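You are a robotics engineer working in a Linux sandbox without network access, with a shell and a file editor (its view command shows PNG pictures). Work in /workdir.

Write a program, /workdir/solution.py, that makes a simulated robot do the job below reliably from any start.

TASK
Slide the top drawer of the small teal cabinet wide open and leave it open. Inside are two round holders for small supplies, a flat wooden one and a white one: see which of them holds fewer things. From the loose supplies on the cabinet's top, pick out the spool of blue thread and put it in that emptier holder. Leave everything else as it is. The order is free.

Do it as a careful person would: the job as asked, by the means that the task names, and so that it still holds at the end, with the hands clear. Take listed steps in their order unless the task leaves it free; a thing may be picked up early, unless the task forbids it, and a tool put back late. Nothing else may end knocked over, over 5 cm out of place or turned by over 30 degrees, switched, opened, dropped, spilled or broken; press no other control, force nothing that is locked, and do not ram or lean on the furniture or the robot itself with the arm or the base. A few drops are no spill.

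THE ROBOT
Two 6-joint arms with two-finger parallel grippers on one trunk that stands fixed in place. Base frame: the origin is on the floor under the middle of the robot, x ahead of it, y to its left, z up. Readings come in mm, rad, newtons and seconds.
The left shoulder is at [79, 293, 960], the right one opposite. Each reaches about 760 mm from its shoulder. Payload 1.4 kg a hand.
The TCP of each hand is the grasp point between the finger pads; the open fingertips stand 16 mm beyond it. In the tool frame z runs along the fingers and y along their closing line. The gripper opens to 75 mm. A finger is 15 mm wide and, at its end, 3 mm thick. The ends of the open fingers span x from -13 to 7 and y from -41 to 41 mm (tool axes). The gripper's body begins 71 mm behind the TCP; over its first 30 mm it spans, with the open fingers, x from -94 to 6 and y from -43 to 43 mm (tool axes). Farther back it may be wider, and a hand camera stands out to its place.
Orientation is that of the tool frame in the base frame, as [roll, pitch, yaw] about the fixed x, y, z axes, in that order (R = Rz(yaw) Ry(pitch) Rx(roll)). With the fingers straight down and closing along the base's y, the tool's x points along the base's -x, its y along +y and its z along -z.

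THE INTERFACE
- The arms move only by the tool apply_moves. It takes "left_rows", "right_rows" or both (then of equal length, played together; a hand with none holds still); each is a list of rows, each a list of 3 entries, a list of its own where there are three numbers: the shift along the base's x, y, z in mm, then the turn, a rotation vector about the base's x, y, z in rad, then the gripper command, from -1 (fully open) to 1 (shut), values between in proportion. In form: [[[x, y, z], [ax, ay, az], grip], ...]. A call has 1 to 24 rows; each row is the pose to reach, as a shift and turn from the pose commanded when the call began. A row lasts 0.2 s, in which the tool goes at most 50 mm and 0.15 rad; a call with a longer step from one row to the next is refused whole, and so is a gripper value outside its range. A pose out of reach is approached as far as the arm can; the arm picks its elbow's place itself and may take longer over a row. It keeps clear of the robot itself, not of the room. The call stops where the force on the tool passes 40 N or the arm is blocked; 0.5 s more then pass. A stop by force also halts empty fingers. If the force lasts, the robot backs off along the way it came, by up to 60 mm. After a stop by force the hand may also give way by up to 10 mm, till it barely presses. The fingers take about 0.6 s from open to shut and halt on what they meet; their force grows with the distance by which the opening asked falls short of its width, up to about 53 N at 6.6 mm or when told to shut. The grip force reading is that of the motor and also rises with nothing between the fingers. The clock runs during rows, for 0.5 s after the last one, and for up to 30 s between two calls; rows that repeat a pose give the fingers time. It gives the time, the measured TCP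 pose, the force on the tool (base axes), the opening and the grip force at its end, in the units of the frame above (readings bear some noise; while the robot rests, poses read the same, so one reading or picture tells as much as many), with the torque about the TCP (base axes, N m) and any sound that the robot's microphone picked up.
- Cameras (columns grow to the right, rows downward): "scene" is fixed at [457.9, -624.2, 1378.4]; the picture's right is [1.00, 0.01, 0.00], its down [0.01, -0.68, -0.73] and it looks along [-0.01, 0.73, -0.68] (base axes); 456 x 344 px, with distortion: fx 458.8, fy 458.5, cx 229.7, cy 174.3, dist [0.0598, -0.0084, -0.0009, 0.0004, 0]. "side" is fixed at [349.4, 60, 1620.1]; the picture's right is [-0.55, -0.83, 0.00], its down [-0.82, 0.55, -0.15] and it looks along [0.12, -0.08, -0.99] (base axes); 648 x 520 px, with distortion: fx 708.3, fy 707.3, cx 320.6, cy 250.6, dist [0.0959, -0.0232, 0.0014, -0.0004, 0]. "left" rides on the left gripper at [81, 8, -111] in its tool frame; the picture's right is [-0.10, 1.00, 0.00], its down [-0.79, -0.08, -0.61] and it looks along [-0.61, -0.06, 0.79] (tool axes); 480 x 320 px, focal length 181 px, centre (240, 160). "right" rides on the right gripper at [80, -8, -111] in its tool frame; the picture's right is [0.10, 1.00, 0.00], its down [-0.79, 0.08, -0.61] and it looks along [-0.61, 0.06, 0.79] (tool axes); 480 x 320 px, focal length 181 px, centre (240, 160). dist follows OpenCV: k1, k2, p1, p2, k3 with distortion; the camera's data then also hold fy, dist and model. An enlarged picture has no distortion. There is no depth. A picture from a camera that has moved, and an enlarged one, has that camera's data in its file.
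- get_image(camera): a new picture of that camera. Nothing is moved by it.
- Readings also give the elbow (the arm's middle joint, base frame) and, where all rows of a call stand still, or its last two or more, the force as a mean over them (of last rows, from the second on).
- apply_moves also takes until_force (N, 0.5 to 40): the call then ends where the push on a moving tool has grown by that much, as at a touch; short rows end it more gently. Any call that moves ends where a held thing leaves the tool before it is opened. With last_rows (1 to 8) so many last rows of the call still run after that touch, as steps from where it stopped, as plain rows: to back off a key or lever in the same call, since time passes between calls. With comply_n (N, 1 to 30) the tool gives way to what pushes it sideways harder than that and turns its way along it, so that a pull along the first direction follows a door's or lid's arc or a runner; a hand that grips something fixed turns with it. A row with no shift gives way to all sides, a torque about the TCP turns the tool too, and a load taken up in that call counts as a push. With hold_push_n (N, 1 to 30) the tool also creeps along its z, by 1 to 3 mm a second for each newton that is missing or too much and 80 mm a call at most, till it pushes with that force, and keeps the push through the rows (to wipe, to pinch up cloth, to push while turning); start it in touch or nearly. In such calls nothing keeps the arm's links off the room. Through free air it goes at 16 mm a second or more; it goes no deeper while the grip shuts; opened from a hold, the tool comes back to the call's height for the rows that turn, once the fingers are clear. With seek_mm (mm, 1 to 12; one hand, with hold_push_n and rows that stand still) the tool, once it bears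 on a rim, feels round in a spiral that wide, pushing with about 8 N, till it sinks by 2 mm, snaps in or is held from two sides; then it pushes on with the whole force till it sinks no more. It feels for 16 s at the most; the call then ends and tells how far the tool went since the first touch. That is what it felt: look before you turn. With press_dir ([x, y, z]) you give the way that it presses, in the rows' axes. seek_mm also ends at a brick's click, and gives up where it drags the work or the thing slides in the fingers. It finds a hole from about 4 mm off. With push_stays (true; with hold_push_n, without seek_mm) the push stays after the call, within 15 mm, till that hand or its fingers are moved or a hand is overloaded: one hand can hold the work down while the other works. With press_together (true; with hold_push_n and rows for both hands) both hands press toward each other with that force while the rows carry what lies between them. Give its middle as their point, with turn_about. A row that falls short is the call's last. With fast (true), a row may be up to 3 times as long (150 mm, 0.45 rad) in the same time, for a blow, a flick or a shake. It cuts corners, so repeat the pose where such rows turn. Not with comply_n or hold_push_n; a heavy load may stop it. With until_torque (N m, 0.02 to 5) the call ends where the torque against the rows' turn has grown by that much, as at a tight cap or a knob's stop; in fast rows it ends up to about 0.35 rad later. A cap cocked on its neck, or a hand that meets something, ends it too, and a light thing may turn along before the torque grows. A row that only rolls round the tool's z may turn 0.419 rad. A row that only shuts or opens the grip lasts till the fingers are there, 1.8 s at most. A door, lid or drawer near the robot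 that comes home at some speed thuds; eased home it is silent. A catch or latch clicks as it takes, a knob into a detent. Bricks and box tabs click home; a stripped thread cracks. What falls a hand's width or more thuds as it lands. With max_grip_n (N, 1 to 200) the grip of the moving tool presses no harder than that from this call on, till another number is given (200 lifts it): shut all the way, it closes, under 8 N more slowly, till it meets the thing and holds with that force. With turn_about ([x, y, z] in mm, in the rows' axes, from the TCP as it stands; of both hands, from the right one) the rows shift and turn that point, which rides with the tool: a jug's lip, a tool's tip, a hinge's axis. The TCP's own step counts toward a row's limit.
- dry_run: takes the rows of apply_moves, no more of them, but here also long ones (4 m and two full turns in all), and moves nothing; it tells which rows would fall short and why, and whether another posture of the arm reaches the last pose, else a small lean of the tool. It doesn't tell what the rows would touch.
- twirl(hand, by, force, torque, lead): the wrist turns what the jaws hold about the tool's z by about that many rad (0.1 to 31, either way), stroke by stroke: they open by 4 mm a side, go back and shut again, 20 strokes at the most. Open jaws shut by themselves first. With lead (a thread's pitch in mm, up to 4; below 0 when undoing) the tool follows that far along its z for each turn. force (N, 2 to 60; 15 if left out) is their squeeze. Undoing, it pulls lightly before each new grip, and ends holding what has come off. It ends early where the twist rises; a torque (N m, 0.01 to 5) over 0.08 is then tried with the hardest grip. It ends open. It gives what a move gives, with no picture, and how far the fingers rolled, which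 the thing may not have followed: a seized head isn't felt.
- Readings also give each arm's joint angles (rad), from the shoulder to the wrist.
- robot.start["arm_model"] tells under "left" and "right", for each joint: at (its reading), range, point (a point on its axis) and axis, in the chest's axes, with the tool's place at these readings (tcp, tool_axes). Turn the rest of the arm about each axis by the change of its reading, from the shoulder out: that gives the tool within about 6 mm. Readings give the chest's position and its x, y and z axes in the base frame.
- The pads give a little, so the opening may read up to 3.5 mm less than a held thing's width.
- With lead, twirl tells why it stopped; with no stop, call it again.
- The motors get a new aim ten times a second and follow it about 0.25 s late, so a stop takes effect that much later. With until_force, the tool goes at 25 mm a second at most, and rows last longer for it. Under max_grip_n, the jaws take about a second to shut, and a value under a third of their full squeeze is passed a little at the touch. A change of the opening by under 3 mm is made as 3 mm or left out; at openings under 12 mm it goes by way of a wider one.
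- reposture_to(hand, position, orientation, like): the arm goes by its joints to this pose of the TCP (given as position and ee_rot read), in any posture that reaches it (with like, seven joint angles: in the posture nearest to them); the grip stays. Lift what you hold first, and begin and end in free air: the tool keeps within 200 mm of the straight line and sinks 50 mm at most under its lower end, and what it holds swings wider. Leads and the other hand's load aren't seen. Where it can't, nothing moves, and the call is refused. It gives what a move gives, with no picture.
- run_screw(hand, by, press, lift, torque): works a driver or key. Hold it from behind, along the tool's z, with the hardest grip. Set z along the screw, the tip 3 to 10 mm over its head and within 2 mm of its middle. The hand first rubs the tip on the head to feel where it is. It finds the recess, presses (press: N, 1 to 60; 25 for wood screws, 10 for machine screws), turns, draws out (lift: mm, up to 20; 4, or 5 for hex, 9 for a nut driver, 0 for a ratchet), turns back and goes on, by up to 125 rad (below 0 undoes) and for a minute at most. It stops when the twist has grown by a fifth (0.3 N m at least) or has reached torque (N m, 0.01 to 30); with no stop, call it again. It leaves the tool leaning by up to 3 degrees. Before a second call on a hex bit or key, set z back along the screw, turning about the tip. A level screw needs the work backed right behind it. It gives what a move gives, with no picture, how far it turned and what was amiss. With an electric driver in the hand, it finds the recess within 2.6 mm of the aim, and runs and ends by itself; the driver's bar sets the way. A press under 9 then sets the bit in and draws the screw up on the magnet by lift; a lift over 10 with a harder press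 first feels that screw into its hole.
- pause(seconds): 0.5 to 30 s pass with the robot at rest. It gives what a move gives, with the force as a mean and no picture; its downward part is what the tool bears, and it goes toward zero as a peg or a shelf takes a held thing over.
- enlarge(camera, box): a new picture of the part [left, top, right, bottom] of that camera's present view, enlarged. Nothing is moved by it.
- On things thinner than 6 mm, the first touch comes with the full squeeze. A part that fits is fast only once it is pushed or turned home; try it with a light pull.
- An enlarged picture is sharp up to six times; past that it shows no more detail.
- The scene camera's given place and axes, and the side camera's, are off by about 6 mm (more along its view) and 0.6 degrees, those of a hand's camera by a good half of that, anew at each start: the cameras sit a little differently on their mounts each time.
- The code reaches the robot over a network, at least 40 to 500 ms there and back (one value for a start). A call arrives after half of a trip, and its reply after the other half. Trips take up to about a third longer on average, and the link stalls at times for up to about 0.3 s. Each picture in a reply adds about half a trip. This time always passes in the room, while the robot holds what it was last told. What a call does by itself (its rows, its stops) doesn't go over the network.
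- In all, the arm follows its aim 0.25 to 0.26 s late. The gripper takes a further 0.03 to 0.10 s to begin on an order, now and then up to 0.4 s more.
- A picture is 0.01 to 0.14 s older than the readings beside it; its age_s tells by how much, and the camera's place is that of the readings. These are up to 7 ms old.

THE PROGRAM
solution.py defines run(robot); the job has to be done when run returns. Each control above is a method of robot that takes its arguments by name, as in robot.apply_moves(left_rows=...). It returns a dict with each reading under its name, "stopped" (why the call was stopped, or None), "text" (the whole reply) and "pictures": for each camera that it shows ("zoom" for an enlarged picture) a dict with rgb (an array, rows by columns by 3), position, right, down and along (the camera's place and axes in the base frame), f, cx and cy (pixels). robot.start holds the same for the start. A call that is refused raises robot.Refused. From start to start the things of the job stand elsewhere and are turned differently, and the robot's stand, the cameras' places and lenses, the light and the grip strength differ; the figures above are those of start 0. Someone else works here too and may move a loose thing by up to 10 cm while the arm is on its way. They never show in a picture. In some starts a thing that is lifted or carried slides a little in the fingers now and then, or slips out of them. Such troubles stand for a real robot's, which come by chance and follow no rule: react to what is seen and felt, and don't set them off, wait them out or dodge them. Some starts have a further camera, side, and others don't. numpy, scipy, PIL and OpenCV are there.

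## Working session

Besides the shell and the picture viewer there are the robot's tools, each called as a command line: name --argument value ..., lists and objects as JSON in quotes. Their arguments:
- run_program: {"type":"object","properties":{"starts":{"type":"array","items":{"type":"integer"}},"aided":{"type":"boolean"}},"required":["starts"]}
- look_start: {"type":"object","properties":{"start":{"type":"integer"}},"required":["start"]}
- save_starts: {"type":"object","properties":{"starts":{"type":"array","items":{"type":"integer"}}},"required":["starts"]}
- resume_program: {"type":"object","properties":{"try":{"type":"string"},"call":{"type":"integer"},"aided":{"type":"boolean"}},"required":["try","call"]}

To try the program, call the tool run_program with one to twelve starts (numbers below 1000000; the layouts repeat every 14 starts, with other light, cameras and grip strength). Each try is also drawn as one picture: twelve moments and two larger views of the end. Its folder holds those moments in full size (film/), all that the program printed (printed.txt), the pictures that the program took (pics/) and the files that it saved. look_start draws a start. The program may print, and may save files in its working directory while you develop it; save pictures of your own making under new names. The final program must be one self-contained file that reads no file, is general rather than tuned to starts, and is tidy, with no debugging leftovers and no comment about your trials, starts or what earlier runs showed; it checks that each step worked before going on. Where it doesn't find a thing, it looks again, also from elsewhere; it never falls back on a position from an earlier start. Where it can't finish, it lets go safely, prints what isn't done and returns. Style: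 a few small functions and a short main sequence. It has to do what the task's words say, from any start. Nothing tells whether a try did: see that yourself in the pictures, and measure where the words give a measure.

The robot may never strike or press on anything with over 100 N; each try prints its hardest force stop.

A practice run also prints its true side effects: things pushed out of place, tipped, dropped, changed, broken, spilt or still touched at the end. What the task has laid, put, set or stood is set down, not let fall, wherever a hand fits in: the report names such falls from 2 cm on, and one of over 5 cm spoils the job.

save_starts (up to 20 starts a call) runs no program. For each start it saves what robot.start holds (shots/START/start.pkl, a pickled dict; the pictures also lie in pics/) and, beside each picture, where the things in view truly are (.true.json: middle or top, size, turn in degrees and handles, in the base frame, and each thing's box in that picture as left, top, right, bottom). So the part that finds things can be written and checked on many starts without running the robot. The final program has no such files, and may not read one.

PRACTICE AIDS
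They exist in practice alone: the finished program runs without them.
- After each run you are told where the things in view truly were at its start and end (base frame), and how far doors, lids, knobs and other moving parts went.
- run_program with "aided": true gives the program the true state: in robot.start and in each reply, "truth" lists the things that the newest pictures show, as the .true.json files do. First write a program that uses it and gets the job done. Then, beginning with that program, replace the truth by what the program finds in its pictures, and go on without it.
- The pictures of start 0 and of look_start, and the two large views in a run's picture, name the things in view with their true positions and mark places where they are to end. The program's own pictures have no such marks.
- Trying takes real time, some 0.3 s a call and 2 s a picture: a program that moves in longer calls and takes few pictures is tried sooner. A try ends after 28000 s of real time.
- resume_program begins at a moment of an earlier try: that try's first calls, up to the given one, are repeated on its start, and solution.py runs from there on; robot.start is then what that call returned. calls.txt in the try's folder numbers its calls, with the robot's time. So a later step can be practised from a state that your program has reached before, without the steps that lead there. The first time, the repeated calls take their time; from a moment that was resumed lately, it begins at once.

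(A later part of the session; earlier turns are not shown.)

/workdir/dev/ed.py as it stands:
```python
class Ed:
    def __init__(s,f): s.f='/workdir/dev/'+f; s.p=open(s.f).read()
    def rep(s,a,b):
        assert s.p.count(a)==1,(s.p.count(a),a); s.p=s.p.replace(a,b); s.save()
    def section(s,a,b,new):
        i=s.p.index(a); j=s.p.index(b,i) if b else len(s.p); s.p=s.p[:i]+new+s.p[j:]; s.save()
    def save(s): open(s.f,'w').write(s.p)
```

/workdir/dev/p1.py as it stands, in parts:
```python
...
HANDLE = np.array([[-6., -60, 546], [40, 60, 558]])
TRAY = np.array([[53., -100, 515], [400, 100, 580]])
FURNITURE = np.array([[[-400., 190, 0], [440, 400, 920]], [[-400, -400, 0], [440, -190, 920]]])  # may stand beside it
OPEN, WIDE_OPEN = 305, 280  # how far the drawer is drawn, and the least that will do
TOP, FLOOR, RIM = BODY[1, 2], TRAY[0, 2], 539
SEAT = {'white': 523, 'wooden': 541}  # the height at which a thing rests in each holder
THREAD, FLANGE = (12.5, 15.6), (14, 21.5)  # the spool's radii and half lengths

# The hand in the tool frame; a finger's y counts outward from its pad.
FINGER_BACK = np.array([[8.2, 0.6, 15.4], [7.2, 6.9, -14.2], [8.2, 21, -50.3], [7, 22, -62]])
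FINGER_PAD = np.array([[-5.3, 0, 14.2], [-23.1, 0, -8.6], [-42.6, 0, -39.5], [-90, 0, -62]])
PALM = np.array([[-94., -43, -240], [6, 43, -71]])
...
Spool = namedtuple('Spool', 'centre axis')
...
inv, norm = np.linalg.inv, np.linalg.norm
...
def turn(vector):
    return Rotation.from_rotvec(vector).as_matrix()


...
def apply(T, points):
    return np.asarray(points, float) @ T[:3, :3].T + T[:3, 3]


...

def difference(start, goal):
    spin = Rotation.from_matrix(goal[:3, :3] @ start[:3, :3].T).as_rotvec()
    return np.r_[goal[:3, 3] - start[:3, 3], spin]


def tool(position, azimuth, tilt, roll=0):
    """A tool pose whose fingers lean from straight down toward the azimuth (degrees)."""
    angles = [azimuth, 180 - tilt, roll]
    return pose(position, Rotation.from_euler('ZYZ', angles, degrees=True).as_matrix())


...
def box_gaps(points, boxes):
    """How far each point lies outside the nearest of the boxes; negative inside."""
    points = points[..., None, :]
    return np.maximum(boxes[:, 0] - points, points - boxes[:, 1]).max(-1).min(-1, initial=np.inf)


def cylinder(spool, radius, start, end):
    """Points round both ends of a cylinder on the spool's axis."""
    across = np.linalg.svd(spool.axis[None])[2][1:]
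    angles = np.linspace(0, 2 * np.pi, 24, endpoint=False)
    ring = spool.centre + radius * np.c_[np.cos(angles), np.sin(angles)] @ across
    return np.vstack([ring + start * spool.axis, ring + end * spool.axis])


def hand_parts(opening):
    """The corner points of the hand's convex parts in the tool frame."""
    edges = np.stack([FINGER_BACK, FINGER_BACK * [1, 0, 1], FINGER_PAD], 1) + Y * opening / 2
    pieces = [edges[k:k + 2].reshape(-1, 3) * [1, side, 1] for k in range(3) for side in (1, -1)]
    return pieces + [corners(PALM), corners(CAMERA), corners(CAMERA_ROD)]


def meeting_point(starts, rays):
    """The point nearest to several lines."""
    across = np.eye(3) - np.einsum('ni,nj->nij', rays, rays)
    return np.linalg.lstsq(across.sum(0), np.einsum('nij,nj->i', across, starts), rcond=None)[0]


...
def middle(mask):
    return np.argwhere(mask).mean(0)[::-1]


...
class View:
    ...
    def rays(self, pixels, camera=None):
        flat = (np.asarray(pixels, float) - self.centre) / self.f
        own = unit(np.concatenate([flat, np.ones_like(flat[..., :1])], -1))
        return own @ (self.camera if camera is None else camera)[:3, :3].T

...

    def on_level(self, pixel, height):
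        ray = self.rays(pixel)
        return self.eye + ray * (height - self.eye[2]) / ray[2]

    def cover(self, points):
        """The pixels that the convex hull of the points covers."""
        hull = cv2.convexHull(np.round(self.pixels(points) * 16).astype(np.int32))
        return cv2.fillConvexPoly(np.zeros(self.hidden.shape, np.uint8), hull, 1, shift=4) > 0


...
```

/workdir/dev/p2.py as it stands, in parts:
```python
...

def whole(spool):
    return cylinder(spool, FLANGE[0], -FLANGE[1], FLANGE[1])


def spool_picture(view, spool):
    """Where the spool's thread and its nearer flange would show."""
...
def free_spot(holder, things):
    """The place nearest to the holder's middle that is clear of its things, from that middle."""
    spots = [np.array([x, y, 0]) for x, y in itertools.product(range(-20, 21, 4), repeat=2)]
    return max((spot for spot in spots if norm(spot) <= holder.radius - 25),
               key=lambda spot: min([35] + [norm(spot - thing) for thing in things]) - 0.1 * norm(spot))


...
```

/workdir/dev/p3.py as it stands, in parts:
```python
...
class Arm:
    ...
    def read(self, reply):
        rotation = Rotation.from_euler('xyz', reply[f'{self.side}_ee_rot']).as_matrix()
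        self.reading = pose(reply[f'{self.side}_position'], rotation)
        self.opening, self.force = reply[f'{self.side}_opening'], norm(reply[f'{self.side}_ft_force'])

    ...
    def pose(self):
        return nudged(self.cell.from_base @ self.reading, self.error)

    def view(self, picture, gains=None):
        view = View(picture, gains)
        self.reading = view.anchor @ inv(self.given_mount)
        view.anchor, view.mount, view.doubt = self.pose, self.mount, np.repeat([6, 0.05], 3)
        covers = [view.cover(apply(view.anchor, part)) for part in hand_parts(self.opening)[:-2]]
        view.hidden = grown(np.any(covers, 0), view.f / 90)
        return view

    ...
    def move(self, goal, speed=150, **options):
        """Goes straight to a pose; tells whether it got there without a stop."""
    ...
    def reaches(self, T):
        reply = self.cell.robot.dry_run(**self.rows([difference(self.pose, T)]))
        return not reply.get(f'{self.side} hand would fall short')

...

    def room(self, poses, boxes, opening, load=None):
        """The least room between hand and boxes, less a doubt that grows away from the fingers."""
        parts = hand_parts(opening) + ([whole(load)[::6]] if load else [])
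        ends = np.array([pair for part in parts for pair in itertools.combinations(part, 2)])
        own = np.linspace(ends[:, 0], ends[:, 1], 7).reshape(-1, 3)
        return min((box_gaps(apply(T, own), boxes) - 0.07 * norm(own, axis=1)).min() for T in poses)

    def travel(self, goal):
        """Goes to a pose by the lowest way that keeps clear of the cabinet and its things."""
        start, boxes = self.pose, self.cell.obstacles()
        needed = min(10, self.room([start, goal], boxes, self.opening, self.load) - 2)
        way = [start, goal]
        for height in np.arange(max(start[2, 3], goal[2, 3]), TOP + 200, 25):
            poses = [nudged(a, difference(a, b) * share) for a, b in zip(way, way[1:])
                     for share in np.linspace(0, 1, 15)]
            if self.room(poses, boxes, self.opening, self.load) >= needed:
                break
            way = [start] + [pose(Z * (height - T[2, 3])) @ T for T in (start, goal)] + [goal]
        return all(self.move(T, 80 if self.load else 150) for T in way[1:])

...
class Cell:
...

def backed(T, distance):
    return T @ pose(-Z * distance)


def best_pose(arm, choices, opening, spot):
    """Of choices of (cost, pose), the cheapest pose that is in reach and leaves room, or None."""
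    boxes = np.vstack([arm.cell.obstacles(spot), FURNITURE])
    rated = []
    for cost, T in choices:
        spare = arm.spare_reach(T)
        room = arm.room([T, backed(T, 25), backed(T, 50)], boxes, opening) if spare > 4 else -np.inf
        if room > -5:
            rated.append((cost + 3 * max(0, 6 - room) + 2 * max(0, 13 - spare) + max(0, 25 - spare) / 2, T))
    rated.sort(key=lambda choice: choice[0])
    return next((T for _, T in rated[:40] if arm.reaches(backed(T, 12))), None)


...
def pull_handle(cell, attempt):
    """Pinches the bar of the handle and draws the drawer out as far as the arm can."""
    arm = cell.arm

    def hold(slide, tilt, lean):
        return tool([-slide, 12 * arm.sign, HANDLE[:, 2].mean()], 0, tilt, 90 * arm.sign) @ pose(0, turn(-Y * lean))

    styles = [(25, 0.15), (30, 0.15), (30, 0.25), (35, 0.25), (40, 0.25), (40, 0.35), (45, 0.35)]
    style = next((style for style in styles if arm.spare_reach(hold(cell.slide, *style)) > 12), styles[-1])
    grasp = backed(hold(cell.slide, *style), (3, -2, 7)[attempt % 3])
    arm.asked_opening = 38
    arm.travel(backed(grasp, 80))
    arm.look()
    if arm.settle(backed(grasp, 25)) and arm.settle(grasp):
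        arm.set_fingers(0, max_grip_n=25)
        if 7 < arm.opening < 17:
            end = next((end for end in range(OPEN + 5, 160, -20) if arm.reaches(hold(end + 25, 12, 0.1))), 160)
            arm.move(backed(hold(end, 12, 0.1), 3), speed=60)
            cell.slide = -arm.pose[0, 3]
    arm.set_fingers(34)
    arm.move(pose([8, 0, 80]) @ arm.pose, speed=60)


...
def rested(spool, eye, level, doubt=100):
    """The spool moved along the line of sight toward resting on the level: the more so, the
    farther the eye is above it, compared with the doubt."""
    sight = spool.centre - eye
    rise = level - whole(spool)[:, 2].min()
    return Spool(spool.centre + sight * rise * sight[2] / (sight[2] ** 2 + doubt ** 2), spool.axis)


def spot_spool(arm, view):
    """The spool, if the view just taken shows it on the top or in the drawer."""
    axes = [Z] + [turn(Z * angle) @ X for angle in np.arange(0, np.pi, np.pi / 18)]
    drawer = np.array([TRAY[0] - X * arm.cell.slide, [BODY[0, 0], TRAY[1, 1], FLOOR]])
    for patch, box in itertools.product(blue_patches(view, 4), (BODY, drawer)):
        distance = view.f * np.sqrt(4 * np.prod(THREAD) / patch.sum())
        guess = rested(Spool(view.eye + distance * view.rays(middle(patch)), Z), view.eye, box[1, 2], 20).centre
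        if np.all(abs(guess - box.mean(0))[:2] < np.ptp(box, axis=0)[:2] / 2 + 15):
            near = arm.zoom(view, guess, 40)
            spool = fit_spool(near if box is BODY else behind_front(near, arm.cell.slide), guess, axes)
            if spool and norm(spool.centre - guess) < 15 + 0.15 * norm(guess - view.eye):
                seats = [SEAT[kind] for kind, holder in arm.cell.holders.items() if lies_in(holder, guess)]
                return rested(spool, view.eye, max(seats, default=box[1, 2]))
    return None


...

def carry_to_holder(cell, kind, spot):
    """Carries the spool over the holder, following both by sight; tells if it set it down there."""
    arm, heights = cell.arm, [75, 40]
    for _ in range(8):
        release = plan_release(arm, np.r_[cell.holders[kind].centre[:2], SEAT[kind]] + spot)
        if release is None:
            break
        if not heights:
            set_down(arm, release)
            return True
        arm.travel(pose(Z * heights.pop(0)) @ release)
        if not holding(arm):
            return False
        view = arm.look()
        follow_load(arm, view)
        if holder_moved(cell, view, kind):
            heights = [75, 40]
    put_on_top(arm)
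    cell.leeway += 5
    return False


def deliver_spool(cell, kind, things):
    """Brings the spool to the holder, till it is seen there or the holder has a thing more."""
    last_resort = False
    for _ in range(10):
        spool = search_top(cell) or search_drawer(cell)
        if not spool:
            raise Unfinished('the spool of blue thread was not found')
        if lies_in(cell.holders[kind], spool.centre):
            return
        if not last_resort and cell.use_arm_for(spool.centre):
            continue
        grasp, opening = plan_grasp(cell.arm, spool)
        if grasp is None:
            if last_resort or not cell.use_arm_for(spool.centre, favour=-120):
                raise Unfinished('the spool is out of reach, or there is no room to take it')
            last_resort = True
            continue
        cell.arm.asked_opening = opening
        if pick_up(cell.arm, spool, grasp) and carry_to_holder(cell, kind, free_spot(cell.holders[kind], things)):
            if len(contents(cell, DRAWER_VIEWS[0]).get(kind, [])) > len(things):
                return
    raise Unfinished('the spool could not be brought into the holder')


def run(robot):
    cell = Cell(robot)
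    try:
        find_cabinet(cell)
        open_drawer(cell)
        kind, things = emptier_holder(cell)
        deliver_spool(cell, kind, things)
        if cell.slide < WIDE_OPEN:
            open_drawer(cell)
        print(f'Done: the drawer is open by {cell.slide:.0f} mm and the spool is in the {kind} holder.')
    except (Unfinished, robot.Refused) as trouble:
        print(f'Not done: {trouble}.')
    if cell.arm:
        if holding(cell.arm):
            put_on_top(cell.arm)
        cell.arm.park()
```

```bash
cd /workdir/dev; python3 - <<'E'
from ed import Ed
e=Ed('p1.py')
e.rep("""FURNITURE = np.array([[[-400., 190, 0], [440, 400, 920]], [[-400, -400, 0], [440, -190, 920]]])  # may stand beside it
""","")
e.rep("""THREAD, FLANGE = (12.5, 15.6), (14, 21.5)  # the spool's radii and half lengths
""","""THREAD, FLANGE = (12.5, 15.6), (14, 21.5)  # the spool's radii and half lengths

# The room on both sides of the cabinet, where other furniture may stand.
FURNITURE = np.array([[[-400., 190, 0], [440, 400, 920]], [[-400, -400, 0], [440, -190, 920]]])
""")
e=Ed('p3.py')
e.rep("""        return tool([-slide, 12 * arm.sign, HANDLE[:, 2].mean()], 0, tilt, 90 * arm.sign) @ pose(0, turn(-Y * lean))
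""","""        bar = [-slide, 12 * arm.sign, HANDLE[:, 2].mean()]
        return tool(bar, 0, tilt, 90 * arm.sign) @ pose(0, turn(-Y * lean))
""")
e.rep("""            end = next((end for end in range(OPEN + 5, 160, -20) if arm.reaches(hold(end + 25, 12, 0.1))), 160)
            arm.move(backed(hold(end, 12, 0.1), 3), speed=60)
""","""            ends = (end for end in range(OPEN + 5, 160, -20) if arm.reaches(hold(end + 25, 12, 0.1)))
            arm.move(backed(hold(next(ends, 160), 12, 0.1), 3), speed=60)
""")
e.rep("""        guess = rested(Spool(view.eye + distance * view.rays(middle(patch)), Z), view.eye, box[1, 2], 20).centre
""","""        by_size = Spool(view.eye + distance * view.rays(middle(patch)), Z)
        guess = rested(by_size, view.eye, box[1, 2], 20).centre
""")
e.rep("""def carry_to_holder(cell, kind, spot):
    \"\"\"Carries the spool over the holder, following both by sight; tells if it set it down there.\"\"\"
    arm, heights = cell.arm, [75, 40]
""","""def carry_to_holder(cell, kind, things):
    \"\"\"Carries the spool over the holder, following both by sight; tells if it set it down there.\"\"\"
    arm, spot, heights = cell.arm, free_spot(cell.holders[kind], things), [75, 40]
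""")
e.rep("carry_to_holder(cell, kind, free_spot(cell.holders[kind], things)):","carry_to_holder(cell, kind, things):")
e.rep("""        print(f'Not done: {trouble}.')
""","""        undone = 'opening the drawer wide and ' if cell.slide < WIDE_OPEN else ''
        print(f'Not done: {undone}putting the spool into the emptier holder ({trouble}).')
""")
E
cat p1.py p2.py p3.py > /tmp/final.py; awk '{ if (length($0)>110) print NR": "length($0) }' /tmp/final.py; python3 - <<'E'
import ast,collections
src=open('/tmp/final.py').read(); t=ast.parse(src)
defs=set(); uses=collections.Counter()
for n in ast.walk(t):
    if isinstance(n,(ast.FunctionDef,ast.ClassDef)): defs.add(n.name)
    if isinstance(n,ast.Name):
        if isinstance(n.ctx,ast.Store): defs.add(n.id)
        else: uses[n.id]+=1
    if isinstance(n,ast.Attribute):
        if isinstance(n.ctx,ast.Store): defs.add(n.attr)
        else: uses[n.attr]+=1
    if isinstance(n,ast.arg): defs.add(n.arg)
    if isinstance(n,ast.alias): defs.add(n.asname or n.name)
print([d for d in defs if not uses[d]])
for f in ast.walk(t):
    if isinstance(f,ast.FunctionDef):
        st={n.id for n in ast.walk(f) if isinstance(n,ast.Name) and isinstance(n.ctx,ast.Store)}|{a.arg for a in f.args.args}
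        ld={n.id for n in ast.walk(f) if isinstance(n,ast.Name) and isinstance(n.ctx,ast.Load)}
        if st-ld-{'_'}: print(f.name, st-ld)
print(max((f.end_lineno-f.lineno,f.name) for f in ast.walk(t) if isinstance(f,ast.FunctionDef)), len(src.split('\n')))
E
grep -n -i -E "truth|open\(|pickle|json|trial|start [0-9]|debug" /tmp/final.py
```

```text
['__init__', 'run', 'on_level', '_']
room {'self'}
(26, 'fit_views') 976
```

```bash
cd /workdir/dev; python3 - <<'E'
from ed import Ed
e=Ed('p1.py')
e.section("    def on_level(self","    def cover(self","")
e.rep('''def meeting_point(starts, rays):''','''def hand_room(poses, boxes, opening, load=None):
    """The least room between hand and boxes, less a doubt that grows away from the fingers."""
    parts = hand_parts(opening) + ([whole(load)[::6]] if load else [])
    ends = np.array([pair for part in parts for pair in itertools.combinations(part, 2)])
    own = np.linspace(ends[:, 0], ends[:, 1], 7).reshape(-1, 3)
    return min((box_gaps(apply(T, own), boxes) - 0.07 * norm(own, axis=1)).min() for T in poses)


def meeting_point(starts, rays):''')
e.rep('''def hand_parts(opening):''','''def whole(spool):
    return cylinder(spool, FLANGE[0], -FLANGE[1], FLANGE[1])


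def hand_parts(opening):''')
e.rep('''def difference(start, goal):''','''def backed(T, distance):
    """The tool pose drawn back along the fingers."""
    return T @ pose(-Z * distance)


def difference(start, goal):''')
e=Ed('p2.py')
e.rep('''def whole(spool):
    return cylinder(spool, FLANGE[0], -FLANGE[1], FLANGE[1])


''','')
e=Ed('p3.py')
e.section("    def room(self","    def travel(self","")
e.rep('''def backed(T, distance):
    return T @ pose(-Z * distance)


''','')
e.p=e.p.replace('self.room(','hand_room(').replace('arm.room(','hand_room('); e.save()
E
cat p1.py p2.py p3.py > ../solution.py; cd ..; python3 -c "import solution" && wc -l solution.py; awk '{ if (length($0)>110) print NR": "length($0) }' solution.py; grep -n "room(" solution.py; tail -22 solution.py; cp solution.py dev/final_v1.py
```

```text
973 solution.py
128:def hand_room(poses, boxes, opening, load=None):
559:        needed = min(10, hand_room([start, goal], boxes, self.opening, self.load) - 2)
564:            if hand_room(poses, boxes, self.opening, self.load) >= needed:
626:        room = hand_room([T, backed(T, 25), backed(T, 50)], boxes, opening) if spare > 4 else -np.inf
            if len(contents(cell, DRAWER_VIEWS[0]).get(kind, [])) > len(things):
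                return
    raise Unfinished('the spool could not be brought into the holder')


def run(robot):
    cell = Cell(robot)
    try:
        find_cabinet(cell)
        open_drawer(cell)
        kind, things = emptier_holder(cell)
        deliver_spool(cell, kind, things)
        if cell.slide < WIDE_OPEN:
            open_drawer(cell)
        print(f'Done: the drawer is open by {cell.slide:.0f} mm and the spool is in the {kind} holder.')
    except (Unfinished, robot.Refused) as trouble:
        undone = 'opening the drawer wide and ' if cell.slide < WIDE_OPEN else ''
        print(f'Not done: {undone}putting the spool into the emptier holder ({trouble}).')
    if cell.arm:
        if holding(cell.arm):
            put_on_top(cell.arm)
        cell.arm.park()
```

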